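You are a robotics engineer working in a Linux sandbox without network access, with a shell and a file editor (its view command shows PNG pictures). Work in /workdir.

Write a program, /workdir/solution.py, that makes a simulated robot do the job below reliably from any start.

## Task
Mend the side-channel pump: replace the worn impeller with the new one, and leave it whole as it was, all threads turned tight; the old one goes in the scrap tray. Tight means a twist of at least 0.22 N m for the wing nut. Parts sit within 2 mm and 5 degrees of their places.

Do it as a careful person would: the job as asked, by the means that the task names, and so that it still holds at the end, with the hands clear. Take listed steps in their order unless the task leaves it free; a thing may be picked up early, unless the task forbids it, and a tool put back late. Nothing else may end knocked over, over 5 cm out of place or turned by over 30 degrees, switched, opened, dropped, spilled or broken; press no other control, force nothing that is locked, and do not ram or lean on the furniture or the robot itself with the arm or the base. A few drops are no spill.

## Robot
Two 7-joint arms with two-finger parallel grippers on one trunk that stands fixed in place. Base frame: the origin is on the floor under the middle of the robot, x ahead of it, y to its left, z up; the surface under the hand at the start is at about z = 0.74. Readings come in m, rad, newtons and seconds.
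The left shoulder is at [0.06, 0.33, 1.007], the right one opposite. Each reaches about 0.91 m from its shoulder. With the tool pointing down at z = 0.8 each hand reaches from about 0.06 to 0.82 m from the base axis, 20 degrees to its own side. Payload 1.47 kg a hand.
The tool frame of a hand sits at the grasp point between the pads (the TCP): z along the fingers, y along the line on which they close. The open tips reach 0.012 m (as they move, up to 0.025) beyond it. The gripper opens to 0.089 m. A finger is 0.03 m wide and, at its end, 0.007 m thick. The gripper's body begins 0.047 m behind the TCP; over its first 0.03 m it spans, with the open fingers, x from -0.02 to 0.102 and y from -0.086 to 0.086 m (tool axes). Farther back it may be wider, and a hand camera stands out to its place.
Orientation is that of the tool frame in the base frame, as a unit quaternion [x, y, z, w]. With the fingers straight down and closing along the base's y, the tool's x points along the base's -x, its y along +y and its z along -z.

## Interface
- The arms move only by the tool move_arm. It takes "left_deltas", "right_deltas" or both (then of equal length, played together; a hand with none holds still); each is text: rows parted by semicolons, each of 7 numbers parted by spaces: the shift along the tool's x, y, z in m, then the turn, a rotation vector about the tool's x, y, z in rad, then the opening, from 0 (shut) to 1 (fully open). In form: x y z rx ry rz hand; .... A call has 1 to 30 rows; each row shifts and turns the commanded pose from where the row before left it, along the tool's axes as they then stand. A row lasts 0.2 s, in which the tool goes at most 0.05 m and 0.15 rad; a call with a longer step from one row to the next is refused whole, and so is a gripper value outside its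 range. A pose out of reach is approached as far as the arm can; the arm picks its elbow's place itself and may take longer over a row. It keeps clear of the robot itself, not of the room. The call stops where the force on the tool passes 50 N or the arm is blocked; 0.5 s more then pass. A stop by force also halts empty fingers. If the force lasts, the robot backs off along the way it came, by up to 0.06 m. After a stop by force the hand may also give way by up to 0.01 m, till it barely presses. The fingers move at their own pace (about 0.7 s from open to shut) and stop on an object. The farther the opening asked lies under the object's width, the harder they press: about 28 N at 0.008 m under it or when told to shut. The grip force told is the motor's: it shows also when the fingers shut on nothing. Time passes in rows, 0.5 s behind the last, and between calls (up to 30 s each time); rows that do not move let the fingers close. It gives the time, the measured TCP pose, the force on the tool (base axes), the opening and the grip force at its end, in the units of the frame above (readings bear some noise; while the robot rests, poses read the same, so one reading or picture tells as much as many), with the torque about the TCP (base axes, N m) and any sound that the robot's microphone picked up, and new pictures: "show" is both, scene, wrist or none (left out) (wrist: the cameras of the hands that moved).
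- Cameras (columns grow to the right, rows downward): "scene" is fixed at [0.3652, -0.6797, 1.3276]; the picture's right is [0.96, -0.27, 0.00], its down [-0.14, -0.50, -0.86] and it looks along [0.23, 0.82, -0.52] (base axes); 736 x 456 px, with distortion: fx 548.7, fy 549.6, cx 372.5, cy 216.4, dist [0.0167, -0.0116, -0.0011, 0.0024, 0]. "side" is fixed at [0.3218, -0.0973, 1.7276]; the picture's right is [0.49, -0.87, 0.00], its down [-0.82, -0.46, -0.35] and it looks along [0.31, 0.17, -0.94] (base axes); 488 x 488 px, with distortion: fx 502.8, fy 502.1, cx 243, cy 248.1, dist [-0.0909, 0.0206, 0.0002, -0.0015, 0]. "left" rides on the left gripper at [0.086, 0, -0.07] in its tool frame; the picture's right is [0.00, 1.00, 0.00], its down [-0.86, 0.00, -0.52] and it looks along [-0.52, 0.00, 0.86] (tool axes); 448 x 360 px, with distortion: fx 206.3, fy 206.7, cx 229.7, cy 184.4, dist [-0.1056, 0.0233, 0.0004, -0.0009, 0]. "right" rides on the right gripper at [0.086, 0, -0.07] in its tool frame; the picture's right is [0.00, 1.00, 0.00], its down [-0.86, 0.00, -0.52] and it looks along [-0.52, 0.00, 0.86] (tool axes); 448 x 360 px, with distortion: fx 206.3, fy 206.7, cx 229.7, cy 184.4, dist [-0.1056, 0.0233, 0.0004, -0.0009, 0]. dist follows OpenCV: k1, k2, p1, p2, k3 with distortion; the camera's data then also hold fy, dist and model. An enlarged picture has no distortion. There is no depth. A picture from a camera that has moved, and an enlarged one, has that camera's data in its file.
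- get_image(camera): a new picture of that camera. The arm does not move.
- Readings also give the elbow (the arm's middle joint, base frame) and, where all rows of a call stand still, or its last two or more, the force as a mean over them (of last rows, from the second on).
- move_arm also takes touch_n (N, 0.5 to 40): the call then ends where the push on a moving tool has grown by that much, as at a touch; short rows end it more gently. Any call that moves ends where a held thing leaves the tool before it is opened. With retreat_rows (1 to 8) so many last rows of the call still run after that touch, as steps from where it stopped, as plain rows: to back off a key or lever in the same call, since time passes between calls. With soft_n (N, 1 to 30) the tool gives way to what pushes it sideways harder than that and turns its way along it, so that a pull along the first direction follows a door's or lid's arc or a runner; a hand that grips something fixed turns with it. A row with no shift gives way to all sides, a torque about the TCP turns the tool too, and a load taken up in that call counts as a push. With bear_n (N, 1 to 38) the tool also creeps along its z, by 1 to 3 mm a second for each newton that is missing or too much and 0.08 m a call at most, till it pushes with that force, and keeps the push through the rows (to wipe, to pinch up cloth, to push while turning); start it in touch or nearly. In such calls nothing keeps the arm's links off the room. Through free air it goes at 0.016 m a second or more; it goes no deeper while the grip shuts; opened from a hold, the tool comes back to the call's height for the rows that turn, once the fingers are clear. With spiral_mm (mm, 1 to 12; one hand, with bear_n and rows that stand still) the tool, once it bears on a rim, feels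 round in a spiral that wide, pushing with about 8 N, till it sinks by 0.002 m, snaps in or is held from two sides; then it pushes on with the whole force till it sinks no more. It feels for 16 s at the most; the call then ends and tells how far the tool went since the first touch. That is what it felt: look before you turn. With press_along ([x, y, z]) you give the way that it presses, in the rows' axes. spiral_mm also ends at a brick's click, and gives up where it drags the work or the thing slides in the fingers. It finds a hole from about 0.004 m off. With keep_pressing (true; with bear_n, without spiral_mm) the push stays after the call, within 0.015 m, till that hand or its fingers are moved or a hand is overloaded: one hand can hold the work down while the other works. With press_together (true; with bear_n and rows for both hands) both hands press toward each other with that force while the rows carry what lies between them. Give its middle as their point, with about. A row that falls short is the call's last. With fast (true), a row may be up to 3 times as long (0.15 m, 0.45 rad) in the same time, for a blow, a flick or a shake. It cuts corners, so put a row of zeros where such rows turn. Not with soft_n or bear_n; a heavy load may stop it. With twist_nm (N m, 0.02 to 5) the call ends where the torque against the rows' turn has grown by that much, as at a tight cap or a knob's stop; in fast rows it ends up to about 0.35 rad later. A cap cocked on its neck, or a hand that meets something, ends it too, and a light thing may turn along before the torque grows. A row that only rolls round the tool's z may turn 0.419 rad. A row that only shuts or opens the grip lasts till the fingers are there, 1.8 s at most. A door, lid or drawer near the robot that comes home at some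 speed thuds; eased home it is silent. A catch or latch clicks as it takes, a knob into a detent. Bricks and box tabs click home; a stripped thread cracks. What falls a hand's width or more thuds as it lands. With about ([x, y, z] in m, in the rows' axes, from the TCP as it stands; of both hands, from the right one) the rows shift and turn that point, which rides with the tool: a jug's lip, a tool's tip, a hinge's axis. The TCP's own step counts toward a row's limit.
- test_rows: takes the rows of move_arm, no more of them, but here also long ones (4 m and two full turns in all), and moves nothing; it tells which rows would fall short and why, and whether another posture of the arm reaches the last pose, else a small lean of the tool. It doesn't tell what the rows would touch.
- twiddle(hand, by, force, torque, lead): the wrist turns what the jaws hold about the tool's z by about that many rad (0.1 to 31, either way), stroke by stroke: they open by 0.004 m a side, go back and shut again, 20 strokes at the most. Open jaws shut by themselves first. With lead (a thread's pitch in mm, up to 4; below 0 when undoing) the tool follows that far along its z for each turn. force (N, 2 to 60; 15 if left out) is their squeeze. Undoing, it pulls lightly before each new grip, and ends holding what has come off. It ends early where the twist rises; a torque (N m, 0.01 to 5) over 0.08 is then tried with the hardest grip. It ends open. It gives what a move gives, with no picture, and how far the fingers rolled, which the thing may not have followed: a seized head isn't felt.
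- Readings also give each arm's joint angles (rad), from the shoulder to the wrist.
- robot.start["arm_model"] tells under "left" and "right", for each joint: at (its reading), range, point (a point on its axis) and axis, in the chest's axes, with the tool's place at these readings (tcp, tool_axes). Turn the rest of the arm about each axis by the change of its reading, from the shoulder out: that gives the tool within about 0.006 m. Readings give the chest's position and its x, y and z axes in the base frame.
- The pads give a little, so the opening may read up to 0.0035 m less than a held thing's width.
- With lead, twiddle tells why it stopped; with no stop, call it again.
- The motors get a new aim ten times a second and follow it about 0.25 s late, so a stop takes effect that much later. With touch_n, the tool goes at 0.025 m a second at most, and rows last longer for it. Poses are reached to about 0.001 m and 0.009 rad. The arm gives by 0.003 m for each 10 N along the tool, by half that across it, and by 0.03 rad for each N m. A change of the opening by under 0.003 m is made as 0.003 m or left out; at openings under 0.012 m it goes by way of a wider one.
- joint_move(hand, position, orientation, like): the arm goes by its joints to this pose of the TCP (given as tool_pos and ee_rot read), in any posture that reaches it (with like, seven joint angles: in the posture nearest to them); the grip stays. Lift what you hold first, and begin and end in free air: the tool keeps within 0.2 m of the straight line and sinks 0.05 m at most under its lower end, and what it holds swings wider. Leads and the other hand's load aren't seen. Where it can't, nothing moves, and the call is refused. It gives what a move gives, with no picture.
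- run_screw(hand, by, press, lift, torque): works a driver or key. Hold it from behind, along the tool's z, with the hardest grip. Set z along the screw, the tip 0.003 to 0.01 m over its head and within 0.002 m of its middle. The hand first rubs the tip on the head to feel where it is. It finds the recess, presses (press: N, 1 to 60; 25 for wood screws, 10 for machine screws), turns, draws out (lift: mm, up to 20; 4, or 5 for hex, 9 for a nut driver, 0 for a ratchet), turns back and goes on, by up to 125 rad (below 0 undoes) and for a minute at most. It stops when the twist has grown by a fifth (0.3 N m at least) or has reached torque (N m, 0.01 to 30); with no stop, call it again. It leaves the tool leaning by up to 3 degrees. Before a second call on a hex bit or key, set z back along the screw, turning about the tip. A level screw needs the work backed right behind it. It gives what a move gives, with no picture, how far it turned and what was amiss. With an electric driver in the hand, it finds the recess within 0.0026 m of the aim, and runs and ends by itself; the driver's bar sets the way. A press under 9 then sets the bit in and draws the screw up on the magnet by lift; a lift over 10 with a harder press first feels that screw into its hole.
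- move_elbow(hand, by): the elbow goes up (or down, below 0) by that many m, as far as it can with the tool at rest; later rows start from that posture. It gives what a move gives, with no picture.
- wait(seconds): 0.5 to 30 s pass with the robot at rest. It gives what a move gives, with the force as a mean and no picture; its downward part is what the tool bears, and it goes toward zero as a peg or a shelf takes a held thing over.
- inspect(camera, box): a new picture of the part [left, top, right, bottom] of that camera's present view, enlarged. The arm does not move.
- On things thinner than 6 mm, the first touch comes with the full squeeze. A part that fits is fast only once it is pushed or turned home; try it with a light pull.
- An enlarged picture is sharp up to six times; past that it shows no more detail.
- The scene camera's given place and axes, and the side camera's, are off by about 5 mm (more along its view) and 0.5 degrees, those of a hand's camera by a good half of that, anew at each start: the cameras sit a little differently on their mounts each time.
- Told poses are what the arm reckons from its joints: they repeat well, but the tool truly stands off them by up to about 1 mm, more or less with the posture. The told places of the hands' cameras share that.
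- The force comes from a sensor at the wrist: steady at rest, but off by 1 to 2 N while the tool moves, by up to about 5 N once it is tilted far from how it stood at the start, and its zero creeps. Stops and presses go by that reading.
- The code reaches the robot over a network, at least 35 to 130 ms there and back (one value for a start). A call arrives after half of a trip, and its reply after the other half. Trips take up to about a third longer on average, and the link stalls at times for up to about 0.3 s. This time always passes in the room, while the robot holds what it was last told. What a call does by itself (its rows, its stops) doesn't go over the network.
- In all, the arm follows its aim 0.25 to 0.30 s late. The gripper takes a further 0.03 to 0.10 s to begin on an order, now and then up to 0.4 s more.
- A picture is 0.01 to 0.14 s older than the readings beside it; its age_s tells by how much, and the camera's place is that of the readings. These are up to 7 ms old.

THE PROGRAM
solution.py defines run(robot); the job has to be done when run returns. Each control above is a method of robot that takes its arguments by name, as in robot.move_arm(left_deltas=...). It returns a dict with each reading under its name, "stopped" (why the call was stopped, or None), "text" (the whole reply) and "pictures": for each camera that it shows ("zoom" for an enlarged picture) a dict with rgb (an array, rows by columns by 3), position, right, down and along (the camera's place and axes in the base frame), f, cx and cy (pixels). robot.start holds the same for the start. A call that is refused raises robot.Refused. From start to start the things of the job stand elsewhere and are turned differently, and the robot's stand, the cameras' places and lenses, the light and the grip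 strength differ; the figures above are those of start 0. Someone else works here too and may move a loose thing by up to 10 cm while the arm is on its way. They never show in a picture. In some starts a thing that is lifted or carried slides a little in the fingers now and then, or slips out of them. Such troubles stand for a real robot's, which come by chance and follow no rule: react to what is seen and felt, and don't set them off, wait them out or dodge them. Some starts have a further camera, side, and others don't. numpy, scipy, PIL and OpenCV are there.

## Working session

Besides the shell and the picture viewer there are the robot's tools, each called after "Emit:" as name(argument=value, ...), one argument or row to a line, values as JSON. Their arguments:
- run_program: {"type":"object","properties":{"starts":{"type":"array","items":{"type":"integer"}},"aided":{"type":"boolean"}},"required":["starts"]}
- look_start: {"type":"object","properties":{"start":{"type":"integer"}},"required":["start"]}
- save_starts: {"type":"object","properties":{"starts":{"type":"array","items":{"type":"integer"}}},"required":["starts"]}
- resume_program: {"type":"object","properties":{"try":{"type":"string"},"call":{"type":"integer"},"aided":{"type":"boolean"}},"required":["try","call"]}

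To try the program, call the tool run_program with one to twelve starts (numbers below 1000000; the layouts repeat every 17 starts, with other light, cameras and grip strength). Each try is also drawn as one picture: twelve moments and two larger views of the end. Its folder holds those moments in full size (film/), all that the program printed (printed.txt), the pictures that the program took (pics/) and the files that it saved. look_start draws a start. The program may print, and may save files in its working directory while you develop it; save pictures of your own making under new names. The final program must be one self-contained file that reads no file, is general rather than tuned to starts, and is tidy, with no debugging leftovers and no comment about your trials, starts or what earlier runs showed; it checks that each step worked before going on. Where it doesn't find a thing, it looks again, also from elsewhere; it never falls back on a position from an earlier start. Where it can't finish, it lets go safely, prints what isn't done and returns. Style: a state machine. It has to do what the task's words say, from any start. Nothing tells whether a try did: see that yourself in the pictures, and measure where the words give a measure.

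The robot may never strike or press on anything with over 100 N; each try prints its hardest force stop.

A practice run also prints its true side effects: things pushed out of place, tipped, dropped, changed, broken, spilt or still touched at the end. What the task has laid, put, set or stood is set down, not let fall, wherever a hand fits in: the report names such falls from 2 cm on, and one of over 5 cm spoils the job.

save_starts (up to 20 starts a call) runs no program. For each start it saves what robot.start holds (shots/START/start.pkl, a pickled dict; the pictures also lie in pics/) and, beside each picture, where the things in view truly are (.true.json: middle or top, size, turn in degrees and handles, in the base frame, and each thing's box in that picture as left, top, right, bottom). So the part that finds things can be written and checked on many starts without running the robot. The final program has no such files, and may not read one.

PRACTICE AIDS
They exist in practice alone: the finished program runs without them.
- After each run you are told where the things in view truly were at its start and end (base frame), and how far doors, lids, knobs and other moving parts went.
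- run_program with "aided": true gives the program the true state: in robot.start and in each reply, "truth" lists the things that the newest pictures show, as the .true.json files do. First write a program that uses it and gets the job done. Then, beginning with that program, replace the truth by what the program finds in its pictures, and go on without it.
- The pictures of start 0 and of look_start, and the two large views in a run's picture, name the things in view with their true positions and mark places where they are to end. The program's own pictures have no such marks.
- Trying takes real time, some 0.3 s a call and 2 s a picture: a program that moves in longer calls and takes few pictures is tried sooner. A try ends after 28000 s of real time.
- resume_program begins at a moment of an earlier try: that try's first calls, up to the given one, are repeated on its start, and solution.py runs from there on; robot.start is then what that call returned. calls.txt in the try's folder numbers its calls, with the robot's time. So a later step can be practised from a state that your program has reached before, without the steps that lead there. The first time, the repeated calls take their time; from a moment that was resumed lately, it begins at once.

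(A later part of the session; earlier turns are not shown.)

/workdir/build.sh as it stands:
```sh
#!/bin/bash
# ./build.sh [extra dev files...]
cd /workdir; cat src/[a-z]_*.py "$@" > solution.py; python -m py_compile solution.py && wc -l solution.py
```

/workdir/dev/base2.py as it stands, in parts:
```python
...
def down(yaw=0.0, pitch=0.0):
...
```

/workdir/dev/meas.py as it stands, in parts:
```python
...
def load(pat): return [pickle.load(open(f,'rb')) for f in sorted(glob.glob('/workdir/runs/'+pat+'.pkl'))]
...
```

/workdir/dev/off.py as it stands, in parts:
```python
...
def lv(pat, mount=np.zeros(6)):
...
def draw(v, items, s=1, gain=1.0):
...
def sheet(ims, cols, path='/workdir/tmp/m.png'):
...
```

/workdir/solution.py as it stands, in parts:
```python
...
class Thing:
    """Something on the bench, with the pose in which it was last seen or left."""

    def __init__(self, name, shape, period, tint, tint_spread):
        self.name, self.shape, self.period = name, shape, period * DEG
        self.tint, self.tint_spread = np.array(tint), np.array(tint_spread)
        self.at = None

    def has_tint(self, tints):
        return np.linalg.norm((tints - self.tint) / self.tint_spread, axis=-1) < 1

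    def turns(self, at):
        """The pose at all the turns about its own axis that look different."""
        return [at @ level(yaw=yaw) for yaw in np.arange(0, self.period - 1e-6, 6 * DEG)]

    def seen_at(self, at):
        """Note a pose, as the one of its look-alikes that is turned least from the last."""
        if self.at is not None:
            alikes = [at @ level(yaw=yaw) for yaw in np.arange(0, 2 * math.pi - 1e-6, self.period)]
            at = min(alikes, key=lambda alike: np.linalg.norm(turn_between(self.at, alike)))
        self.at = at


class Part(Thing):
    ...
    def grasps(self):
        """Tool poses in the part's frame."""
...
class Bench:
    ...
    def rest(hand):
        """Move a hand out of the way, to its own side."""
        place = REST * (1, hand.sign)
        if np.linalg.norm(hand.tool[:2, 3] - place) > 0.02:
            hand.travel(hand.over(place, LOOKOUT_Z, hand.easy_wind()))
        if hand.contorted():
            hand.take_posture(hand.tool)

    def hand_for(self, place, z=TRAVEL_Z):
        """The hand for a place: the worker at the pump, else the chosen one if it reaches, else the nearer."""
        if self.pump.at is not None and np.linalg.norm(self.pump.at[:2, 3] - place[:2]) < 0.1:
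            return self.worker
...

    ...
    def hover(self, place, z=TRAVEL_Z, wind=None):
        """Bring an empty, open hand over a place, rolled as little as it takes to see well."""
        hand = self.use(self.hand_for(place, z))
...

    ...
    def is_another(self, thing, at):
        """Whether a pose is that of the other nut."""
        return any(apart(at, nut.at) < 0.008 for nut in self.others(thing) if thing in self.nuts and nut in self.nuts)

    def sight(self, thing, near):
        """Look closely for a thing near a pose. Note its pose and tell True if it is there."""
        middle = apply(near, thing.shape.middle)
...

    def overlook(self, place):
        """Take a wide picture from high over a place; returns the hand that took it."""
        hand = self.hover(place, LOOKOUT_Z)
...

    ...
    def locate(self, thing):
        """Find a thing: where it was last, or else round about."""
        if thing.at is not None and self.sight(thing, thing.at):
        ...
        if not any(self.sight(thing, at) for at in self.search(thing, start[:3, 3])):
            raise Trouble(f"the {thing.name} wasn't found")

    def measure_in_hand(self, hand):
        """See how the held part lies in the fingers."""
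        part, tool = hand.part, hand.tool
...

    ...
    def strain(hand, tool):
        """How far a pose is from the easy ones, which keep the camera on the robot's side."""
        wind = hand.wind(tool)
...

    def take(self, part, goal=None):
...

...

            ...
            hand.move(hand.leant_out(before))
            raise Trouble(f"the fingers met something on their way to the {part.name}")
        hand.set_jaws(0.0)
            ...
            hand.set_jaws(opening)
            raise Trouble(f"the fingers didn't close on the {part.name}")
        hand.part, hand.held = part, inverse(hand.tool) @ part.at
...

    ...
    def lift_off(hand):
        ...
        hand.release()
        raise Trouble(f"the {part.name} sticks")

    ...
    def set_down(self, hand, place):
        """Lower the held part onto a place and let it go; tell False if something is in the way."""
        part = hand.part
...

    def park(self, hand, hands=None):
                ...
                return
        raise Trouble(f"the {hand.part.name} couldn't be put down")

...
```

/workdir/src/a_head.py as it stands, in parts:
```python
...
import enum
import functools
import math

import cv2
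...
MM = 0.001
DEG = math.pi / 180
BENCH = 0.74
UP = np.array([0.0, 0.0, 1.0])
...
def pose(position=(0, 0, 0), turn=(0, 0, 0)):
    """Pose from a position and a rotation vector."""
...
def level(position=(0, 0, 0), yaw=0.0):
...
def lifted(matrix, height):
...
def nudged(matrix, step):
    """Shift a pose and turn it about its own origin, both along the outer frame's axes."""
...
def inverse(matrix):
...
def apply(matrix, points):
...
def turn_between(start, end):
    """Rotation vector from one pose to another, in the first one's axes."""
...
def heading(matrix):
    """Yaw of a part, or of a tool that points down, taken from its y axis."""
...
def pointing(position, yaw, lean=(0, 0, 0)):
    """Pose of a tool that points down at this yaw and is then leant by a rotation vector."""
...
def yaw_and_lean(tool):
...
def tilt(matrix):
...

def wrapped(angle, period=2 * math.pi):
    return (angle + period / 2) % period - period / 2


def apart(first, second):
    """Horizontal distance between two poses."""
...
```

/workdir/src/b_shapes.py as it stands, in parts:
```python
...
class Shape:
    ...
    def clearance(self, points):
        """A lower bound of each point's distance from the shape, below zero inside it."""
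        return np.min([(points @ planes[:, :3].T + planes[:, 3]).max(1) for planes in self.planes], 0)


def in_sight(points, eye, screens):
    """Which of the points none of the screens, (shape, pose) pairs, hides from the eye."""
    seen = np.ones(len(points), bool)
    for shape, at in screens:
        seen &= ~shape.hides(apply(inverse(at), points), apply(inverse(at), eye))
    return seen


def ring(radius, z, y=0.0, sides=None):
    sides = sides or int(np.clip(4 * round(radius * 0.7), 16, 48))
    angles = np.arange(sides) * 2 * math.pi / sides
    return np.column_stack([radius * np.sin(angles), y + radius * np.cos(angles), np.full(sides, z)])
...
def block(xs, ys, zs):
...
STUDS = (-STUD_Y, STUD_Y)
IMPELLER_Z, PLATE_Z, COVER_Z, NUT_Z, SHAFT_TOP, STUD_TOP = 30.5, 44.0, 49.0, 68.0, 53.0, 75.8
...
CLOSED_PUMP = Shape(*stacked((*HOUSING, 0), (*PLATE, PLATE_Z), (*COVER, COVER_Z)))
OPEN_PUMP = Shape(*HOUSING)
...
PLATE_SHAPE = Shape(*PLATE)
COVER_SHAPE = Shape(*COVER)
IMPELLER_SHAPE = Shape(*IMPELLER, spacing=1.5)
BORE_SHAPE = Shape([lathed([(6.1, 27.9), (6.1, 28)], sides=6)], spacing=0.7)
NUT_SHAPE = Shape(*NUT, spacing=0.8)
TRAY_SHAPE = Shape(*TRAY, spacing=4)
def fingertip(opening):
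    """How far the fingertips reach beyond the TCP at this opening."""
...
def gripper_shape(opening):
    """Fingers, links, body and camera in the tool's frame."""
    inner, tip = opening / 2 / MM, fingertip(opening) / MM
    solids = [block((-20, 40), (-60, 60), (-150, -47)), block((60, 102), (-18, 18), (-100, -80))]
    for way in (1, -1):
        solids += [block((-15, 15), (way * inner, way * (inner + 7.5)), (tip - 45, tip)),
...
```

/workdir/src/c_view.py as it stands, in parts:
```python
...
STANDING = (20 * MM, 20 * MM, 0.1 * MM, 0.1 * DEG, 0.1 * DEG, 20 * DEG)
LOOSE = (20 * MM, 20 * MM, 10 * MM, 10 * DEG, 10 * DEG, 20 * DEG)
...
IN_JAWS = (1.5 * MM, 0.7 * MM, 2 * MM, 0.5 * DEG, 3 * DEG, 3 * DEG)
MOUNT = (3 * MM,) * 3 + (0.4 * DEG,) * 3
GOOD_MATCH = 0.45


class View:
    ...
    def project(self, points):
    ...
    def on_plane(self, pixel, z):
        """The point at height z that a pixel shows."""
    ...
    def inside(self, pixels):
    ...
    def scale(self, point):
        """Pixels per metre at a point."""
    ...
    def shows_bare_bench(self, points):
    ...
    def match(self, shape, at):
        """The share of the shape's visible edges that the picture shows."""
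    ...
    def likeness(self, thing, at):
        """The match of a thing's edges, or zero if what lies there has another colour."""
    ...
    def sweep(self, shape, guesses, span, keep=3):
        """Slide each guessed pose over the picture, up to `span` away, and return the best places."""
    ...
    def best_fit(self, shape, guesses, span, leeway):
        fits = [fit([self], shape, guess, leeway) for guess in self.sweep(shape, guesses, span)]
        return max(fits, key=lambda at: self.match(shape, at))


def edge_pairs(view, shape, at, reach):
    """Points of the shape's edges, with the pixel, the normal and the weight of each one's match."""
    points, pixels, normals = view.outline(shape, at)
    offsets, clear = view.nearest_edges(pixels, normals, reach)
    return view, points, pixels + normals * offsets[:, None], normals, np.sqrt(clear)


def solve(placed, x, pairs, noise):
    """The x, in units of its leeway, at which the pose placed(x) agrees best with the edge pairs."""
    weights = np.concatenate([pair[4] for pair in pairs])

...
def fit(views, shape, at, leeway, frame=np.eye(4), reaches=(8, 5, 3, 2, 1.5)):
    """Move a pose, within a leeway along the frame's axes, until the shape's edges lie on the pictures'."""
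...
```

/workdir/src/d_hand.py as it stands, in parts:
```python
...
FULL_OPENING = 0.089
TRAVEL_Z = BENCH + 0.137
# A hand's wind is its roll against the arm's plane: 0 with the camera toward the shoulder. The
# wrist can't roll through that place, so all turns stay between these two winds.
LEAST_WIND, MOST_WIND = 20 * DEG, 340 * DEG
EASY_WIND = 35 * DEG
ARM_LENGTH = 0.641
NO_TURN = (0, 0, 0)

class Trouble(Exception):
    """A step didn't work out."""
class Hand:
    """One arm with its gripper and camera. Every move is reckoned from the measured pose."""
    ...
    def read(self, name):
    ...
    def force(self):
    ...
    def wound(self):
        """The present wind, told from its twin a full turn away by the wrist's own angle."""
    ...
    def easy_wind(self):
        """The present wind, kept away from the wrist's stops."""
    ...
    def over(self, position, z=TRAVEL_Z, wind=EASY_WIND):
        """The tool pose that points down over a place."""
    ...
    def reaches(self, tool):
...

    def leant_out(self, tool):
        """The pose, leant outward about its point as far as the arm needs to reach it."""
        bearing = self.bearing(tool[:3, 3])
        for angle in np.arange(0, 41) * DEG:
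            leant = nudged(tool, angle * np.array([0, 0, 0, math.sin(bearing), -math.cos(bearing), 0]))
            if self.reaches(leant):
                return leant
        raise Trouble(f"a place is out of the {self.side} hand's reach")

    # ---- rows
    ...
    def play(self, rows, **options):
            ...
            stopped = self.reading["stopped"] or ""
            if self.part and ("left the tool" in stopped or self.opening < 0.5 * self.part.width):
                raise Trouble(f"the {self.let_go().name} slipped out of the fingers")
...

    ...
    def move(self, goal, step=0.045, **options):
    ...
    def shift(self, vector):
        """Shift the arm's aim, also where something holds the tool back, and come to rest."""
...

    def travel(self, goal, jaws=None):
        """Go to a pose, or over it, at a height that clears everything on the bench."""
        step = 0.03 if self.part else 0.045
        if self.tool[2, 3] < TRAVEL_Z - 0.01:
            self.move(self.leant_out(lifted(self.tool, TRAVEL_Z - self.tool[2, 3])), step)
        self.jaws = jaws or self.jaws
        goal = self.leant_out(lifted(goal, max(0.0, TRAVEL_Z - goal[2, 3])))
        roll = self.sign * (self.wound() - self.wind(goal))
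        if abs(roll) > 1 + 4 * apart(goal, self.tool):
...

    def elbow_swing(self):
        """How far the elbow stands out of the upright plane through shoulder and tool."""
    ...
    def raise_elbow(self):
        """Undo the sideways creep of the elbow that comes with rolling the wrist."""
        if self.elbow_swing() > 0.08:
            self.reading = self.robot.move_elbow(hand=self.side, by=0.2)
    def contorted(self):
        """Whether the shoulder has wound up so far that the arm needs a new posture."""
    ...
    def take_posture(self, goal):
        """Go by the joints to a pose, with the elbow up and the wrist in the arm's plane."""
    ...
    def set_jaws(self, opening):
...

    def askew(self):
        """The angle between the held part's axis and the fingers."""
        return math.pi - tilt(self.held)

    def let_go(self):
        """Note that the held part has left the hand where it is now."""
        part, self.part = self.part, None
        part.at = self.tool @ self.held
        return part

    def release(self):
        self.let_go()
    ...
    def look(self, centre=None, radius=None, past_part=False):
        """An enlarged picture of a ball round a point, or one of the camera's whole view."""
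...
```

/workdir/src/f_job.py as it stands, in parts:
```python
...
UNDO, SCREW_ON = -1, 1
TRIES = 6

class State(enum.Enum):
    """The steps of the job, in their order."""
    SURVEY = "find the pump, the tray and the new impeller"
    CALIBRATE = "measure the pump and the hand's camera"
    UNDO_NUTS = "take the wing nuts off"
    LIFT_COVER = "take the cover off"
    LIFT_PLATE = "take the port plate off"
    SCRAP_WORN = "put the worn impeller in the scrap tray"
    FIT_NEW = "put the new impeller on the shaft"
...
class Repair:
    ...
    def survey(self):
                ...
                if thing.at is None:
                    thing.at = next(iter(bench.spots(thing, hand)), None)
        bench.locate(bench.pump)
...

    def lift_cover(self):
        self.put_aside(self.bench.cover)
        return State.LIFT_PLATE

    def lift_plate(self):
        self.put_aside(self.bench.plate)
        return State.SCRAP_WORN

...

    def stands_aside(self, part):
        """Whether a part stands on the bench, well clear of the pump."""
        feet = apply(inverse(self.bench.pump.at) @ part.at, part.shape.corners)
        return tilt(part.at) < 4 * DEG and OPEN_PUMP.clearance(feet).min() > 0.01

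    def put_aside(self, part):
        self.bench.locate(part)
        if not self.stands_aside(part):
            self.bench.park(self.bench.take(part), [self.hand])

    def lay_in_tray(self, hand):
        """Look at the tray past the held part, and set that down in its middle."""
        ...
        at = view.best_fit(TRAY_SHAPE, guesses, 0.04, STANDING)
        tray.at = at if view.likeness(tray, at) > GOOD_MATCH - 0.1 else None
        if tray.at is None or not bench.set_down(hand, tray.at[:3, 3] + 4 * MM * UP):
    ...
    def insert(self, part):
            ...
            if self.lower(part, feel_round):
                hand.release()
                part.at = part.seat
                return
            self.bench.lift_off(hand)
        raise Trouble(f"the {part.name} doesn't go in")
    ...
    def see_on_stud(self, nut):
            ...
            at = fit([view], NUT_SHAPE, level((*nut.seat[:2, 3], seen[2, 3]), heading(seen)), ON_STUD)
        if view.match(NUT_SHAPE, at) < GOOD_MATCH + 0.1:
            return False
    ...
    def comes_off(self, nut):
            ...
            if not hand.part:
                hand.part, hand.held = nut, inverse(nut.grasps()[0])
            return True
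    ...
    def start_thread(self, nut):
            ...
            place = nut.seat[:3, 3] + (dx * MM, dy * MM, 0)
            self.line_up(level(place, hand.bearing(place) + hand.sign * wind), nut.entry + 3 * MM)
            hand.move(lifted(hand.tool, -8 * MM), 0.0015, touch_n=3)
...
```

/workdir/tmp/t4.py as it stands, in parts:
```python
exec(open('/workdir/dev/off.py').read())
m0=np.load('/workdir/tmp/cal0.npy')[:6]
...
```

```bash
cd /workdir && cp -r src tmp/src_before_recovery && python - <<'E'
import re
def sub(path, old, new, count=1):
    s=open(path).read(); assert s.count(old)>=1, (path, old); open(path,'w').write(s.replace(old,new,count))

# ---- a_head
sub('src/a_head.py','''def wrapped(angle''','''def slant(tool):
    """The angle by which a tool's fingers are off straight down."""
    return math.pi - tilt(tool)


def wrapped(angle''')

# ---- b_shapes
sub('src/b_shapes.py','''        return np.min([(points @ planes[:, :3].T + planes[:, 3]).max(1) for planes in self.planes], 0)
''','''        return np.min([(points @ planes[:, :3].T + planes[:, 3]).max(1) for planes in self.planes], 0)

    def lowest(self, at):
        return float(apply(at, self.corners)[:, 2].min())

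    def gap(self, at, other, other_at):
        """About how far this shape is from another, up to 2 cm."""
        between = inverse(other_at) @ at
        gaps = [0.02]
        for shape, points in ((other, apply(between, self.points)), (self, apply(inverse(between), other.points))):
            near = ((points > shape.corners.min(0) - 0.02) & (points < shape.corners.max(0) + 0.02)).all(1)
            gaps.append(shape.clearance(points[near]).min(initial=0.02))
        return min(gaps)
''')
sub('src/b_shapes.py','''    """Fingers, links, body and camera in the tool's frame."""
    inner, tip = opening / 2 / MM, fingertip(opening) / MM
    solids = [block((-20, 40), (-60, 60), (-150, -47)), block((60, 102), (-18, 18), (-100, -80))]
''','''    """Body, wrist, camera, fingers and links in the tool's frame."""
    inner, tip = opening / 2 / MM, fingertip(opening) / MM
    solids = [block((-20, 40), (-60, 60), (-150, -47)), block((-38, 38), (-45, 45), (-290, -77)),
              [(x, y, z) for x, z in ((103, -62), (71, -82), (60, -100), (103, -100)) for y in (-22, 22)]]
''')

# ---- c_view
sub('src/c_view.py','''GOOD_MATCH = 0.45
''','''POOR_MATCH, GOOD_MATCH, SURE_MATCH = 0.35, 0.45, 0.55
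''')
sub('src/c_view.py','''        return max(fits, key=lambda at: self.match(shape, at))

''','''        return max(fits, key=lambda at: self.match(shape, at))

    def recognise(self, thing, near, span, leeway, floors=(BENCH,)):
        """The thing's best pose near a guess: turned about the vertical or, failing that, tumbled on a floor."""
        fits = [self.best_fit(thing.shape, thing.turns(near), span, leeway)]
        if thing.tilts and self.likeness(thing, fits[0]) < SURE_MATCH:
            pixel = self.project(apply(near, thing.shape.middle))[0]
            for floor in floors:
                place = self.on_plane(pixel, floor + thing.shape.middle[2])
                fits.append(self.best_fit(thing.shape, thing.tumbles(place, floor), span, LOOSE))
        return max(fits, key=lambda at: self.likeness(thing, at))

''')

# ---- d_hand
sub('src/d_hand.py','''TRAVEL_Z = BENCH + 0.137
''','''TRAVEL_Z, CLEAR_Z = BENCH + 0.137, BENCH + 0.090   # of the TCP, and of all that it carries
''')
sub('src/d_hand.py','''ARM_LENGTH = 0.641
''','''MOST_SLANT, MOST_PITCH = 42 * DEG, 72 * DEG   # to take a part, and to set a tumbled one up
ARM_LENGTH = 0.641
''')
sub('src/d_hand.py','''    def leant_out(self, tool):
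        """The pose, leant outward about its point as far as the arm needs to reach it."""
        bearing = self.bearing(tool[:3, 3])
        for angle in np.arange(0, 41) * DEG:
            leant = nudged(tool, angle * np.array([0, 0, 0, math.sin(bearing), -math.cos(bearing), 0]))
            if self.reaches(leant):
                return leant
        raise Trouble(f"a place is out of the {self.side} hand's reach")
''','''    def leant(self, tool, angle):
        """The pose, leant about its point so that the fingers turn away from the shoulder."""
        bearing = self.bearing(tool[:3, 3])
        return nudged(tool, angle * np.array([0, 0, 0, math.sin(bearing), -math.cos(bearing), 0]))

    def lean_needed(self, tool):
        return next((angle for angle in np.arange(0, MOST_SLANT, DEG) if self.reaches(self.leant(tool, angle))),
                    math.inf)

    def leant_out(self, tool):
        """The pose, leant as far as the arm needs to reach it."""
        angle = self.lean_needed(tool)
        if angle > MOST_SLANT:
            raise Trouble(f"a place is out of the {self.side} hand's reach")
        return self.leant(tool, angle)

    # ---- the held part

    def askew(self):
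        """The angle between the held part's axis and the fingers."""
        return slant(self.held)

    def lowest(self, tool):
        """The height of the lowest point of gripper and load, with the tool at this pose."""
        lowest = gripper_shape(round(self.opening, 3)).lowest(tool)
        return min(lowest, self.part.shape.lowest(tool @ self.held)) if self.part else lowest

    def upright(self, place, wind):
        """The pose in which the held part stands on a place while the hand has this wind."""
        return level(place, self.bearing(place) + self.sign * wind - yaw_and_lean(inverse(self.held))[0])

    def standing(self, place):
        """The tool pose that stands the held part on a place. A part that was taken lying is tipped
        up as far as the hand can lean over to its own side.
        """
        if self.askew() < 30 * DEG:
            return self.upright(place, self.easy_wind()) @ inverse(self.held)
        pitch = math.atan2(self.held[0, 2], -self.held[2, 2])
        tool = self.over(place, wind=90 * DEG) @ pose(turn=(0, np.clip(pitch, 0, MOST_PITCH), 0))
        tool[:3, 3] += place - apply(tool @ self.held, self.part.shape.middle)
        return lifted(tool, place[2] - self.lowest(tool))

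    def let_go(self):
        """Note that the held part has left the hand where it is now."""
        part, self.part = self.part, None
        part.at = part.below(self.tool @ self.held)
        return part
''')
sub('src/d_hand.py','''self.opening < 0.5 * self.part.width):''','''self.opening < 2 * MM):''')
sub('src/d_hand.py','''    def travel(self, goal, jaws=None):
        """Go to a pose, or over it, at a height that clears everything on the bench."""
        step = 0.03 if self.part else 0.045
        if self.tool[2, 3] < TRAVEL_Z - 0.01:
            self.move(self.leant_out(lifted(self.tool, TRAVEL_Z - self.tool[2, 3])), step)
        self.jaws = jaws or self.jaws
        goal = self.leant_out(lifted(goal, max(0.0, TRAVEL_Z - goal[2, 3])))
''','''    def aloft(self, tool):
        """The pose, raised if need be to a height that clears everything on the bench."""
        return self.leant_out(lifted(tool, max(0.0, TRAVEL_Z - tool[2, 3], CLEAR_Z - self.lowest(tool))))

    def travel(self, goal, jaws=None):
        """Go to a pose, or over it, clear of everything on the bench."""
        step = 0.03 if self.part else 0.045
        if self.aloft(self.tool)[2, 3] > self.tool[2, 3] + 0.005:
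            self.move(self.aloft(self.tool), step)
        if slant(self.tool) > MOST_SLANT:
            self.move(self.aloft(self.over(self.tool[:3, 3], wind=self.wind(self.tool))), step)
        self.jaws = jaws or self.jaws
        goal = self.aloft(goal)
''')
sub('src/d_hand.py','''self.elbow_swing() > 0.08''','''self.elbow_swing() > 0.1''')
sub('src/d_hand.py','''    def askew(self):
        """The angle between the held part's axis and the fingers."""
        return math.pi - tilt(self.held)

    def let_go(self):
        """Note that the held part has left the hand where it is now."""
        part, self.part = self.part, None
        part.at = self.tool @ self.held
        return part

    def release''','''    def release''')
E
cat > src/e_bench.py <<'E'
# ---------------------------------------------------------------- the things on the bench

class Grip:
    """A way to hold a part, in mm and degrees. The jaws close to `width` on the part's axis at the
    height z, turned by `yaw` about that axis and by `pitch` about their own line, which brings the
    camera up. The fingers stand `slide` to the camera's side of that point and reach `past` it.
    """

    def __init__(self, width, z, yaw, pitch=0, slide=0, past=0):
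        self.width = width * MM
        self.tool = (pointing((0, 0, z * MM), yaw * DEG) @ pose(turn=(0, pitch * DEG, 0))
                     @ pose((slide * MM, 0, past * MM - fingertip(self.width))))
        # A pitched part has to be put down and taken anew; the further from upright, the worse.
        self.detour = bool(pitch) + 2 * abs(pitch * DEG - np.clip(pitch * DEG, 0, MOST_PITCH))


def boss_grips(width, z, yaws=range(0, 360, 10)):
    """Grips of a round boss from above, with the fingertips at the height z; the straight ones first."""
    return [Grip(width, z + 9 * abs(math.sin(pitch * DEG)), yaw, pitch, 6 * np.sign(pitch))
            for pitch in (0, 12, -12, 24, -24) for yaw in yaws]


IMPELLER_GRIPS = (boss_grips(24, 16)
                  + [Grip(24, 29.5, yaw, pitch, 0, 6) for yaw in range(0, 360, 15) for pitch in (90, -90)]
                  + [Grip(62.5, 6.7, yaw, pitch, 0, 6) for yaw in range(15, 360, 30)
                     for pitch in (45, 70, 125, 145, 160, -45, -160)])
NUT_GRIPS = (boss_grips(17, 2.5, (0, 180))
             + [Grip(17, 5, yaw, pitch, 8 * np.sign(pitch), 3) for yaw in (0, 180) for pitch in (60, 90, -60, -90)]
             + [Grip(38.8, 16, yaw, *way) for yaw in (90, 270)
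                for way in ((100, -7, 1.5), (108, -4, 2), (119, 0, 3), (135, 7, 2), (-119, 0, 3),
                            *((pitch, 0, 5) for pitch in (-80, -45, -12, 12, 35, 60, 80, 160)))])


class Thing:
    """Something on the bench, with the pose in which it was last seen or left."""

    def __init__(self, name, shape, period, tint, tint_spread):
        self.name, self.shape, self.period = name, shape, period * DEG
        self.tint, self.tint_spread = np.array(tint), np.array(tint_spread)
        self.at = self.seat = None
        self.tilts = ()

    def has_tint(self, tints):
        return np.linalg.norm((tints - self.tint) / self.tint_spread, axis=-1) < 1

    def turns(self, at):
        """The pose at all the turns about the vertical that look different."""
        middle = pose(apply(at, self.shape.middle) if tilt(at) > 4 * DEG else at[:3, 3])
        return [middle @ level(yaw=yaw) @ inverse(middle) @ at
                for yaw in np.arange(0, (2 * math.pi if tilt(at) > 4 * DEG else self.period) - 1e-6, 6 * DEG)]

    def tumbles(self, place, floor):
        """Poses over a place, all round, in which the thing may have come to lie on a floor."""
        poses = []
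        for angle, roll in itertools.product(self.tilts, np.arange(6) * self.period / 6):
            lying = pose(turn=(angle * DEG, 0, 0)) @ level(yaw=roll) @ pose(-self.shape.middle)
            middle = (*place[:2], floor - self.shape.lowest(lying))
            poses += [level(middle, yaw * DEG) @ lying for yaw in range(0, 360, 12)]
        return poses

    def seen_at(self, at):
        """Note a pose, as the one of its look-alikes that is turned least from the last."""
        if self.at is not None:
            alikes = [at @ level(yaw=yaw) for yaw in np.arange(0, 2 * math.pi - 1e-6, self.period)]
            at = min(alikes, key=lambda alike: np.linalg.norm(turn_between(self.at, alike)))
        self.at = at

    def in_line(self, at):
        """Whether a pose is on the axis of the thing's seat in the pump."""
        return self.seat is not None and apart(at, self.seat) < 3 * MM and tilt(at) < 4 * DEG


class Part(Thing):
    """A part of the pump. Its foot meets a stud or the shaft at the height `entry`; `tilts` are
    the angles by which it may lie tipped after a fall.
    """

    def __init__(self, *thing, grips, entry, tilts):
        super().__init__(*thing)
        self.grips, self.entry, self.tilts = grips, BENCH + entry * MM, tilts

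    def seated(self):
        return self.in_line(self.at) and abs(self.at[2, 3] - self.seat[2, 3]) < 2.5 * MM

    def below(self, at):
        """Where to look first for the part, once it has left the fingers at this pose."""
        return level((*at[:2, 3], self.seat[2, 3] if self.in_line(at) else BENCH), heading(at))


# ---------------------------------------------------------------- finding, taking and putting down

REST = np.array((0.58, 0.48))
LOOKOUT_Z = BENCH + 0.23
LOOKOUTS = np.array([(0.56, 0.10), (0.46, -0.05), (0.46, 0.32), (0.62, 0.32), (0.46, -0.25), (0.62, -0.22)])
PUMP_TILES = [(x, y, 0.04) for x in (-0.04, 0.04) for y in (-0.07, 0, 0.07)]
PUMP_FLOORS = BENCH + np.array([7, 33, 59]) * MM


class Bench:
    """The two hands and the things they work on."""

    def __init__(self, robot):
        self.hands = [Hand(robot, "left"), Hand(robot, "right")]
        self.worker = self.chosen = self.hands[0]
        orange, grey = ((0.80, -0.92), (0.25, 0.40)), ((0.25, 0.03), (0.15, 0.18))
        self.pump = Thing("pump", CLOSED_PUMP, 360, *orange)
        self.tray = Thing("scrap tray", TRAY_SHAPE, 180, (1.30, -0.07), (0.50, 0.25))
        lid = dict(entry=STUD_TOP, tilts=(6, 18, 32, 48))
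        self.cover = Part("cover", COVER_SHAPE, 180, *orange, grips=boss_grips(36, 21.5), **lid)
        self.plate = Part("port plate", PLATE_SHAPE, 180, *grey, grips=boss_grips(42, 8), **lid)
        wheel = dict(grips=IMPELLER_GRIPS, entry=SHAFT_TOP, tilts=(10, 35, 60, 90, 143, 175))
        self.worn = Part("worn impeller", IMPELLER_SHAPE, 60, (0.46, -0.18), (0.20, 0.22), **wheel)
        self.new = Part("new impeller", IMPELLER_SHAPE, 60, (0.46, -0.83), (0.20, 0.38), **wheel)
        self.nuts = [Part("wing nut", NUT_SHAPE, 180, *grey, grips=NUT_GRIPS, entry=STUD_TOP,
                          tilts=(10, 35, 62, 90, 119, 150)) for _ in STUDS]
        self.things = [self.pump, self.tray, self.cover, self.plate, self.worn, self.new, *self.nuts]
        self.overviews = []
        self.misses = []

    # ---- sharing the work

    @staticmethod
    def rest(hand):
        """Move a hand out of the way, to its own side."""
        place = REST * (1, hand.sign)
        if np.linalg.norm(hand.tool[:2, 3] - place) > 0.02:
            hand.travel(hand.over(place, LOOKOUT_Z, hand.easy_wind()))
        if hand.contorted():
            hand.take_posture(hand.tool)

    def hand_for(self, place, z=TRAVEL_Z):
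        """The hand for a place: the worker at the pump, else the chosen one if it reaches, else the nearer."""
        if self.pump.at is not None and np.linalg.norm(self.pump.at[:2, 3] - place[:2]) < 0.1:
            return self.worker
        if self.chosen.reaches(self.chosen.over(place, z)):
            return self.chosen
        return min(self.hands, key=lambda hand: np.linalg.norm(hand.shoulder[:2] - place[:2]))

    def use(self, hand):
        for other in self.hands:
            if other is not hand or (hand.contorted() and not hand.part):
                self.rest(other)
        return hand

    # ---- what lies where

    def others(self, thing):
        return [other for other in self.things if other is not thing and other.at is not None]

    def scenery(self, thing):
        return [(other.shape, other.at) for other in self.others(thing)]

    def in_tray(self, at):
        return self.tray.at is not None and (abs((inverse(self.tray.at) @ at)[:2, 3]) < (0.056, 0.066)).all()

    def at_pump(self, part, at):
        """Whether a pose puts a part on the pump or close by it."""
        return part.shape.gap(at, self.pump.shape, self.pump.at) < 0.01

    def is_another(self, thing, at):
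        """Whether a pose is that of the other nut."""
        return thing in self.nuts and any(np.linalg.norm(at[:3, 3] - nut.at[:3, 3]) < 0.012
                                          for nut in self.others(thing) if nut in self.nuts)

    # ---- finding

    def hover(self, place, z=TRAVEL_Z, wind=None):
        """Bring an empty, open hand over a place, rolled as little as it takes to see well."""
        hand = self.use(self.hand_for(place, z))
        if wind is None:
            wind = EASY_WIND if hand.wound() < math.pi else 2 * math.pi - EASY_WIND
        hand.travel(hand.over(place, z, wind), FULL_OPENING)
        return hand

    def close_views(self, thing, near):
        """Close pictures of a pose, one at a time, first from the side on which the least is in the way."""
        middle = apply(near, thing.shape.middle)
        z = max(TRAVEL_Z, middle[2] + 1.3 * thing.shape.radius)
        hand = self.hand_for(middle, z)

        def bother(wind):
            tool = hand.over(middle, z, wind)
            seen = in_sight(apply(near, thing.shape.core), (tool @ hand.camera)[:3, 3], self.scenery(thing))
            return abs(wind - hand.wound()) + 2 * self.strain(hand, tool) - 20 * seen.mean()

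        for wind in sorted(np.array([35, 125, 235, 325]) * DEG, key=bother):
            yield self.hover(middle, z, wind).look(middle, thing.shape.radius + 0.015)

    def sight(self, thing, near):
        """Look closely for a thing near a pose. Note its pose and tell True if it is there."""
        shape, views = thing.shape, self.close_views(thing, near)
        view = next(views)
        at = view.recognise(thing, near, 0.02, LOOSE, [max(BENCH, shape.lowest(near))])
        if view.likeness(thing, at) < GOOD_MATCH or self.is_another(thing, at):
            return False
        floor = BENCH + (4 * MM if thing is not self.tray and self.in_tray(at) else 0)
        if tilt(at) < 4 * DEG and abs(at[2, 3] - floor) < 6 * MM:
            foot = view.on_plane(view.project(at[:3, 3])[0], floor)
            at = fit([view], shape, level(foot, heading(at)), STANDING)
        elif not thing.in_line(at):
            second = next(views)
            at = fit([view, second], shape, at, LOOSE, reaches=(16, 12, 8, 5, 3, 2, 1.5))
            if view.match(shape, at) + second.match(shape, at) < 2 * GOOD_MATCH - 0.1:
                return False
            if abs(shape.lowest(at) - floor) < 5 * MM:
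                at = lifted(at, floor - shape.lowest(at))
        thing.seen_at(at)
        return True

    def overlook(self, place):
        """Take a wide picture from high over a place; returns the hand that took it."""
        hand = self.hover(place, LOOKOUT_Z)
        self.overviews.append(hand.look())
        return hand

    def within_reach(self, place):
        return place[0] > 0.2 and any(hand.lean_needed(hand.over(place, LOOKOUT_Z)) < 35 * DEG for hand in self.hands)

    def patches(self, thing):
        """Places in the last wide picture that have the thing's colour and aren't those of other things."""
        view = self.overviews[-1]
        places = (view.on_plane(pixel, BENCH + thing.shape.middle[2]) for pixel in view.patches(thing))
        return itertools.islice((place for place in places if self.within_reach(place)
                                 and in_sight(place[None], view.eye, view.screens + self.scenery(thing))[0]), 5)

    def spots(self, thing, hand, places, floors=(BENCH,)):
        """The poses at which the thing seems to lie round these places, the likeliest first."""
        found = []
        for place in places:
            view = hand.look(place, thing.shape.radius + 0.03)
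            foot = view.on_plane(view.project(place)[0], floors[0] + thing.shape.middle[2])
            at = view.recognise(thing, level((*foot[:2], floors[0])), 0.04, STANDING, floors)
            if self.within_reach(at[:3, 3]) and not self.is_another(thing, at):
                found.append((view.likeness(thing, at), at))
                if found[-1][0] > SURE_MATCH:
                    break
        return [at for likeness, at in sorted(found, key=lambda pair: -pair[0]) if likeness > POOR_MATCH]

    def search(self, thing, start):
        """Poses at which the thing may lie: round a start, on the pump, and from one lookout after the other."""
        hand = self.overlook(np.array([min(start[0], 0.62), start[1]]))
        yield from self.spots(thing, hand, self.patches(thing))
        if thing.tilts and thing.at is not None:
            tiles = sorted(apply(self.pump.at, PUMP_TILES), key=lambda tile: np.linalg.norm(tile - start))
            for wind in (35 * DEG, 215 * DEG):
                yield from self.spots(thing, self.hover(self.pump.at[:3, 3], BENCH + 0.18, wind), tiles, PUMP_FLOORS)
        for place in sorted(LOOKOUTS, key=lambda place: np.linalg.norm(place - start[:2])):
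            hand = self.overlook(place)
            yield from self.spots(thing, hand, self.patches(thing))

    def locate(self, thing):
        """Find a thing: where it was last, or else round about."""
        if thing.at is not None and self.sight(thing, thing.at):
            return
        start = self.worker.tool if thing.at is None else thing.at
        if not any(self.sight(thing, at) for at in self.search(thing, start[:3, 3])):
            raise Trouble(f"the {thing.name} wasn't found")

    @staticmethod
    def measure_in_hand(hand):
        """See how the held part lies in the fingers."""
        part, tool = hand.part, hand.tool
        guess = tool @ hand.held
        view = hand.look(apply(guess, part.shape.middle), part.shape.radius + 0.004)
        at = fit([view], part.shape, guess, IN_JAWS, tool)
        if view.match(part.shape, at) < SURE_MATCH:
            swings = [tool @ nudged(hand.held, np.array([0, 0, slide * MM, 0, swing * DEG, spin * DEG]))
                      for slide in (0, 5) for swing in range(-24, 25, 8) for spin in (-10, 0, 10)]
            fits = [fit([view], part.shape, swing, IN_JAWS, tool) for swing in view.sweep(part.shape, swings, 0.01)]
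            at = max([at, *fits], key=lambda at: view.match(part.shape, at))
        if part.shape is IMPELLER_SHAPE:
            at = max((at, at @ level(yaw=30 * DEG)), key=lambda at: view.match(BORE_SHAPE, at))
        if view.match(part.shape, at) < POOR_MATCH:
            return False
        hand.held = inverse(tool) @ at
        return True

    # ---- taking

    def gaps(self, tool, opening, part):
        """How near the gripper comes to the things other than the part."""
        gripper = gripper_shape(round(opening, 3))
        return np.array([gripper.gap(tool, *other) for other in self.scenery(part)])

    @staticmethod
    def strain(hand, tool):
        """How far a pose is from the easy ones, which keep the camera on the robot's side."""
        wind = hand.wind(tool)
        if not LEAST_WIND < wind < MOST_WIND:
            return 1000.0
        return abs(min(wind, 2 * math.pi - wind) - EASY_WIND)

    def best_grip(self, hand, part, goal):
        """The grip, and the play of the open jaws, that suit how the part lies and where it is to go."""

        def cost(option):
            grip, play = option
            tool = part.at @ grip.tool
            if slant(tool) > MOST_SLANT:
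                return math.inf
            gaps = self.gaps(tool, grip.width + play, part) / MM
            sunk = max(0.0, BENCH - gripper_shape(round(grip.width, 3)).lowest(tool)) / MM
            misses = sum(apart(tool, miss) < 0.015 and np.linalg.norm(turn_between(tool, miss)) < 0.4
                         for miss in self.misses)
            return (grip.detour + 1.5 * slant(tool) + 8 * hand.lean_needed(tool) + 3 * misses - 80 * play
                    + 0.2 * (np.maximum(0, 7 - gaps) ** 2).sum() + sunk ** 2
                    + self.strain(hand, tool) + 0.15 * abs(hand.wind(tool) - hand.wound())
                    + (0 if goal is None else min(self.strain(hand, goal @ grip.tool), 4)))

        best = min(itertools.product(part.grips, (0.020, 0.010)), key=cost)
        if cost(best) > 500:
            raise Trouble(f"the {part.name} can't be gripped as it lies")
        return best

    def take(self, part, goal=None):
        """Grip a part that has just been seen, and lift it. Returns the hand."""
        hand = self.use(self.hand_for(part.at[:3, 3]))
        grip, play = self.best_grip(hand, part, goal)
        tool = part.at @ grip.tool
        self.misses.append(tool)
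        tool = lifted(hand.leant_out(tool), 0.015 * hand.lean_needed(tool))
        before = hand.aloft(tool @ pose((0, 0, min(-0.02, (TRAVEL_Z - tool[2, 3]) / tool[2, 2]))))
        hand.travel(before, grip.width + play)
        if hand.move(tool, 0.005, touch_n=6) and hand.tool[2, 3] > tool[2, 3] + 3 * MM:
            hand.move(before)
            raise Trouble(f"the fingers met something on their way to the {part.name}")
        hand.set_jaws(0.0)
        if abs(hand.opening - grip.width) > 4 * MM:
            hand.set_jaws(grip.width + play)
            hand.move(before)
            raise Trouble(f"the fingers didn't close on the {part.name}")
        hand.part, hand.held = part, inverse(hand.tool) @ part.at
        hand.held[1, 3] = 0
        self.lift_off(hand)
        self.misses.clear()
        return hand

    def lift_off(self, hand):
        """If the held part is at the pump, draw it straight up, clear of the studs or the shaft."""
        part = hand.part
        if not self.at_pump(part, hand.tool @ hand.held):
            return
        goal = lifted(hand.tool, max(0.0, part.entry + 4 * MM - hand.lowest(hand.tool)))
        for _ in range(4):
            if not hand.move(hand.leant_out(goal), 0.005, touch_n=15):
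                return
            hand.shift(np.array([*np.clip(0.2 * MM * hand.force[:2], -MM, MM), -MM]))
            goal[:2, 3] = hand.tool[:2, 3]
        hand.release()
        raise Trouble(f"the {part.name} sticks")

    # ---- putting down

    def free_spots(self, hand, hands):
        """Bare pieces of bench that suit the held part and that these hands reach, from the pump outward."""
        part = hand.part
        room = max(0.03, float(np.linalg.norm(part.shape.corners[:, :2], axis=1).max())) + 0.028
        spots = np.array([(x, y, BENCH) for x in np.arange(0.33, self.pump.at[0, 3], 0.015)
                          for y in np.arange(-0.3, 0.5, 0.015)])
        for shape, at in self.scenery(part):
            spots = spots[shape.clearance(apply(inverse(at), spots + 0.005 * UP)) > room]
        disc = np.vstack([ring(share * (room - 0.005), 0, sides=16) for share in (0.2, 0.5, 0.75, 1)])
        tried = []
        for spot in sorted(spots, key=lambda spot: np.linalg.norm(spot - self.pump.at[:3, 3] + (0.05, 0, 0))):
            tool = hand.standing(spot)
            if (all(other.reaches(other.over(spot, TRAVEL_Z + 0.08)) for other in hands) and hand.reaches(tool)
                    and all(np.linalg.norm(spot - other) > room for other in tried)
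                    and self.gaps(tool, hand.opening + 0.02, part).min() > 0.012
                    and any(view.shows_bare_bench(spot + disc) for view in self.overviews)):
                tried.append(spot)
                yield spot

    @staticmethod
    def set_down(hand, place):
        """Lower the held part onto a place and let it go; tell False if something is in the way."""
        tool = hand.leant_out(hand.standing(place))
        tool = lifted(tool, place[2] - hand.lowest(tool))
        hand.travel(tool)
        hand.move(hand.leant_out(lifted(tool, 0.042)), 0.02)
        hand.move(lifted(tool, -0.008), 0.005, touch_n=3)
        if hand.tool[2, 3] > tool[2, 3] + 0.010:
            return False
        hand.release()
        return True

    def park(self, hand, taker=None):
        """Put the held part down on a free piece of the bench, where another hand may take it over."""
        spots = self.free_spots(hand, [hand, taker or hand])
        if not any(self.set_down(hand, spot) for spot in itertools.islice(spots, 4)):
            raise Trouble(f"the {hand.part.name} couldn't be put down")

    def bring(self, part, hand, goal=None):
        """Get a part that has just been seen squarely into this hand, by way of the bench if need be."""
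        self.chosen = hand
        for _ in range(5):
            holder = self.take(part, goal if self.hand_for(part.at[:3, 3]) is hand else None)
            if holder is hand and hand.askew() < 5 * DEG:
                return
            self.park(holder, hand)
            self.locate(part)
        raise Trouble(f"the {part.name} can't be got squarely into the {hand.side} hand")


E
python - <<'E'
def sub(path, old, new, count=1):
    s=open(path).read(); assert s.count(old)>=1, (path, old); open(path,'w').write(s.replace(old,new,count))
sub('/workdir/src/a_head.py','import functools\n','import functools\nimport itertools\n')
f='/workdir/src/f_job.py'
sub(f,'TRIES = 6','TRIES = 8')
sub(f,'''next(iter(bench.spots(thing, hand)), None)''','''next(iter(bench.spots(thing, hand, bench.patches(thing))), None)''')
sub(f,'''    def lift_cover(self):
        self.put_aside''','''    def lift_cover(self):
        self.bench.locate(self.bench.cover)
        self.put_aside''')
sub(f,'''    def lift_plate(self):
        self.put_aside''','''    def lift_plate(self):
        self.bench.locate(self.bench.plate)
        self.put_aside''')
sub(f,'''    def stands_aside(self, part):
        """Whether a part stands on the bench, well clear of the pump."""
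        feet = apply(inverse(self.bench.pump.at) @ part.at, part.shape.corners)
        return tilt(part.at) < 4 * DEG and OPEN_PUMP.clearance(feet).min() > 0.01

    def put_aside(self, part):
        self.bench.locate(part)
        if not self.stands_aside(part):
            self.bench.park(self.bench.take(part), [self.hand])
''','''    def put_aside(self, part):
        """Put a part that has just been seen on the bench, unless it stands there already."""
        bench = self.bench
        if part.at[2, 3] > BENCH + MM or tilt(part.at) > 4 * DEG or bench.at_pump(part, part.at):
            bench.park(bench.take(part), self.hand)
''')
sub(f,'''GOOD_MATCH - 0.1 else None''','''POOR_MATCH else None''')
sub(f,'''                hand.release()
                part.at = part.seat
                return
''','''                return hand.release()
''')
sub(f,'''view.match(NUT_SHAPE, at) < GOOD_MATCH + 0.1:''','''view.match(NUT_SHAPE, at) < GOOD_MATCH:''')
sub(f,'''inverse(nut.grasps()[0])''','''inverse(nut.grips[0].tool)''')
sub(f,'''level(place, hand.bearing(place) + hand.sign * wind), nut.entry''','''hand.upright(place, wind), nut.entry''')
E
./build.sh
```

```text
1561 solution.py
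```

```bash
cd /workdir && cat > tmp/t1.py <<'E'
import os; os.environ['SRC']='a_head b_shapes c_view d_hand e_bench'
exec(open('/workdir/dev/off.py').read())
grey=((0.25, 0.03), (0.15, 0.18))
nut=Part("wing nut", NUT_SHAPE, 180, *grey, grips=NUT_GRIPS, entry=STUD_TOP, tilts=(10, 35, 62, 90, 119, 150))
st=pickle.load(open('/workdir/runs/016_start18/state_0063_undo_nuts.pkl','rb'))
shapes=[OPEN_PUMP,TRAY_SHAPE,COVER_SHAPE,PLATE_SHAPE,IMPELLER_SHAPE,IMPELLER_SHAPE,None,NUT_SHAPE]
scen=[(s,a[0]) for s,a in zip(shapes,st['things']) if s is not None and a[0] is not None]
ims=[]
for n in (16,22,28,34):
    v=lv(f'016_start18/v{n:03d}')[0]
    im=draw(v,scen)
    k=0
    for px in v.patches(nut):
        pl=v.on_plane(px,BENCH+0.01)
        ok=in_sight(pl[None],v.eye,v.screens+scen)[0]
        cv2.circle(im,tuple(int(a) for a in px),10,(0,255,0) if ok else (0,0,255),1)
        if ok: print(n,k,pl*1e3); k+=1
    ims.append(im)
sheet(ims,2); print(v.rgb.shape)
E
python tmp/t1.py
```

```text
34 0 [1002.77 -569.37  750.  ]
34 1 [817.79 112.19 750.  ]
34 2 [925.61 -41.82 750.  ]
34 3 [805.05  64.79 750.  ]
34 4 [785.39   1.46 750.  ]
34 5 [ 624.08 -288.73  750.  ]
34 6 [995.39  60.37 750.  ]
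34 7 [943.93 104.31 750.  ]
34 8 [1132.21  117.72  750.  ]
34 9 [ 583.39 -146.17  750.  ]
34 10 [ 628.78 -230.61  750.  ]
34 11 [ 634.84 -390.81  750.  ]
34 12 [ 769.72 -291.09  750.  ]
34 13 [ 770.17 -324.05  750.  ]
34 14 [ 770.48 -373.13  750.  ]
34 15 [ 722.72 -395.98  750.  ]
34 16 [ 593.33 -746.67  750.  ]
34 17 [ 648.62 -736.63  750.  ]
34 18 [ 690.93 -734.55  750.  ]
(358, 448, 3)
```

View /workdir/tmp/m.png

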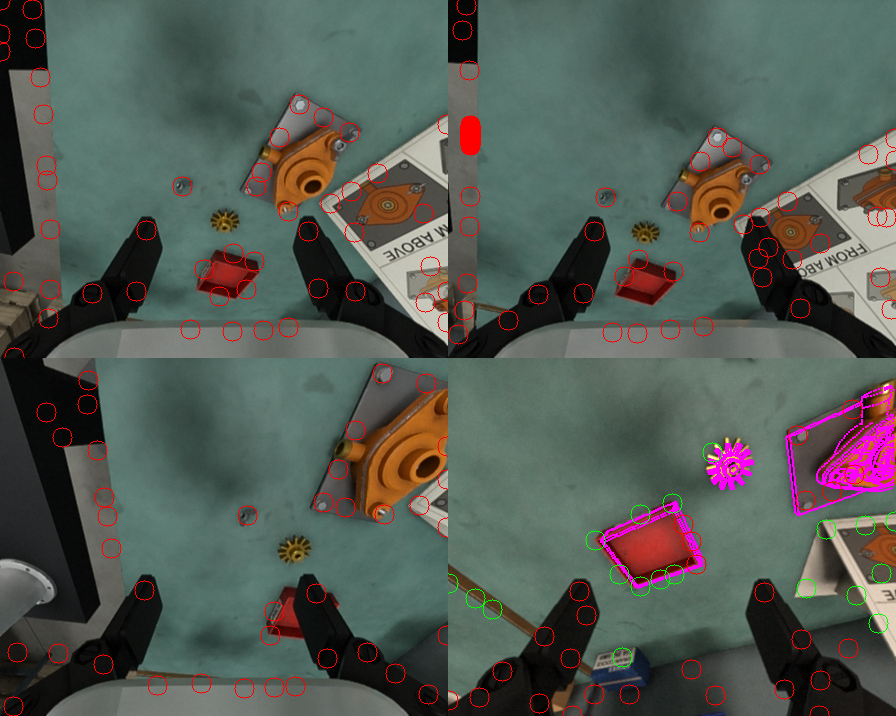

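```bash
cd /workdir && sed -i 's/((103, -62), (71, -82), (60, -100), (103, -100))/((104, -72), (76, -89), (60, -100), (104, -100))/' src/b_shapes.py && cat >> tmp/t1.py <<'E'
ims=[]
true=np.array([.501,-.081,.747])
for v in lv('016_start18/v*'):
    px=v.project(true)[0]
    if v.inside(px) and 15<px[0]<430 and 15<px[1]<340 and v.scale(true)>1500:
        t=time.time(); near=level((.51,-.07,BENCH))
        a0=v.best_fit(NUT_SHAPE,nut.turns(near),0.04,LOOSE)
        at=v.recognise(nut,near,0.04,STANDING)
        print(v.name[-8:], 'scale',round(v.scale(true)), 'upright %.2f'%v.likeness(nut,a0), fmt(at), apply(at,NUT_SHAPE.middle)*1e3,'low %.1f'%(NUT_SHAPE.lowest(at)*1e3), '%.2f'%v.likeness(nut,at), '%.1fs'%(time.time()-t))
        ims.append(draw(v,[(NUT_SHAPE,at)]))
        if len(ims)>=4: break
if ims: sheet(ims,2)
E
python tmp/t1.py | awk '$1!=34 && $2<6 || /scale/'
```

```text
16 0 [819.53  95.53 750.  ]
16 1 [787.19   5.45 750.  ]
16 2 [804.87  45.46 750.  ]
16 3 [850.81 205.79 750.  ]
16 4 [267.31  90.92 750.  ]
16 5 [893.82 -38.2  750.  ]
22 0 [786.11   5.12 750.  ]
22 1 [804.24  38.9  750.  ]
22 2 [821.42  97.93 750.  ]
22 3 [876.07 278.59 750.  ]
22 4 [ 259.29 -555.53  750.  ]
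22 5 [269.28 112.23 750.  ]
28 0 [782.55  -0.14 750.  ]
28 1 [863.24 -26.16 750.  ]
28 2 [794.58  45.65 750.  ]
28 3 [1136.12 -311.55  750.  ]
28 4 [501.82 -75.3  750.  ]
28 5 [261.18  32.44 750.  ]
(358, 448, 3)
v015.pkl scale 2211 upright 0.28 [494.43 -81.84 745.91] yaw -111.9 tilt 121.0 [502.16 -86.28 740.55] low 732.5 0.63 5.8s
v039.pkl scale 2197 upright 0.28 [494.37 -83.62 743.72] yaw -111.0 tilt 119.8 [502.2  -88.12 738.55] low 730.6 0.60 5.8s
v076.pkl scale 2929 upright 0.23 [487.39 -77.38 758.97] yaw -117.5 tilt 120.0 [495.53 -81.21 753.76] low 746.6 0.62 5.6s
v080.pkl scale 2221 upright 0.26 [494.24 -83.31 744.15] yaw -111.3 tilt 120.4 [502.   -87.81 738.88] low 730.8 0.61 6.0s
```

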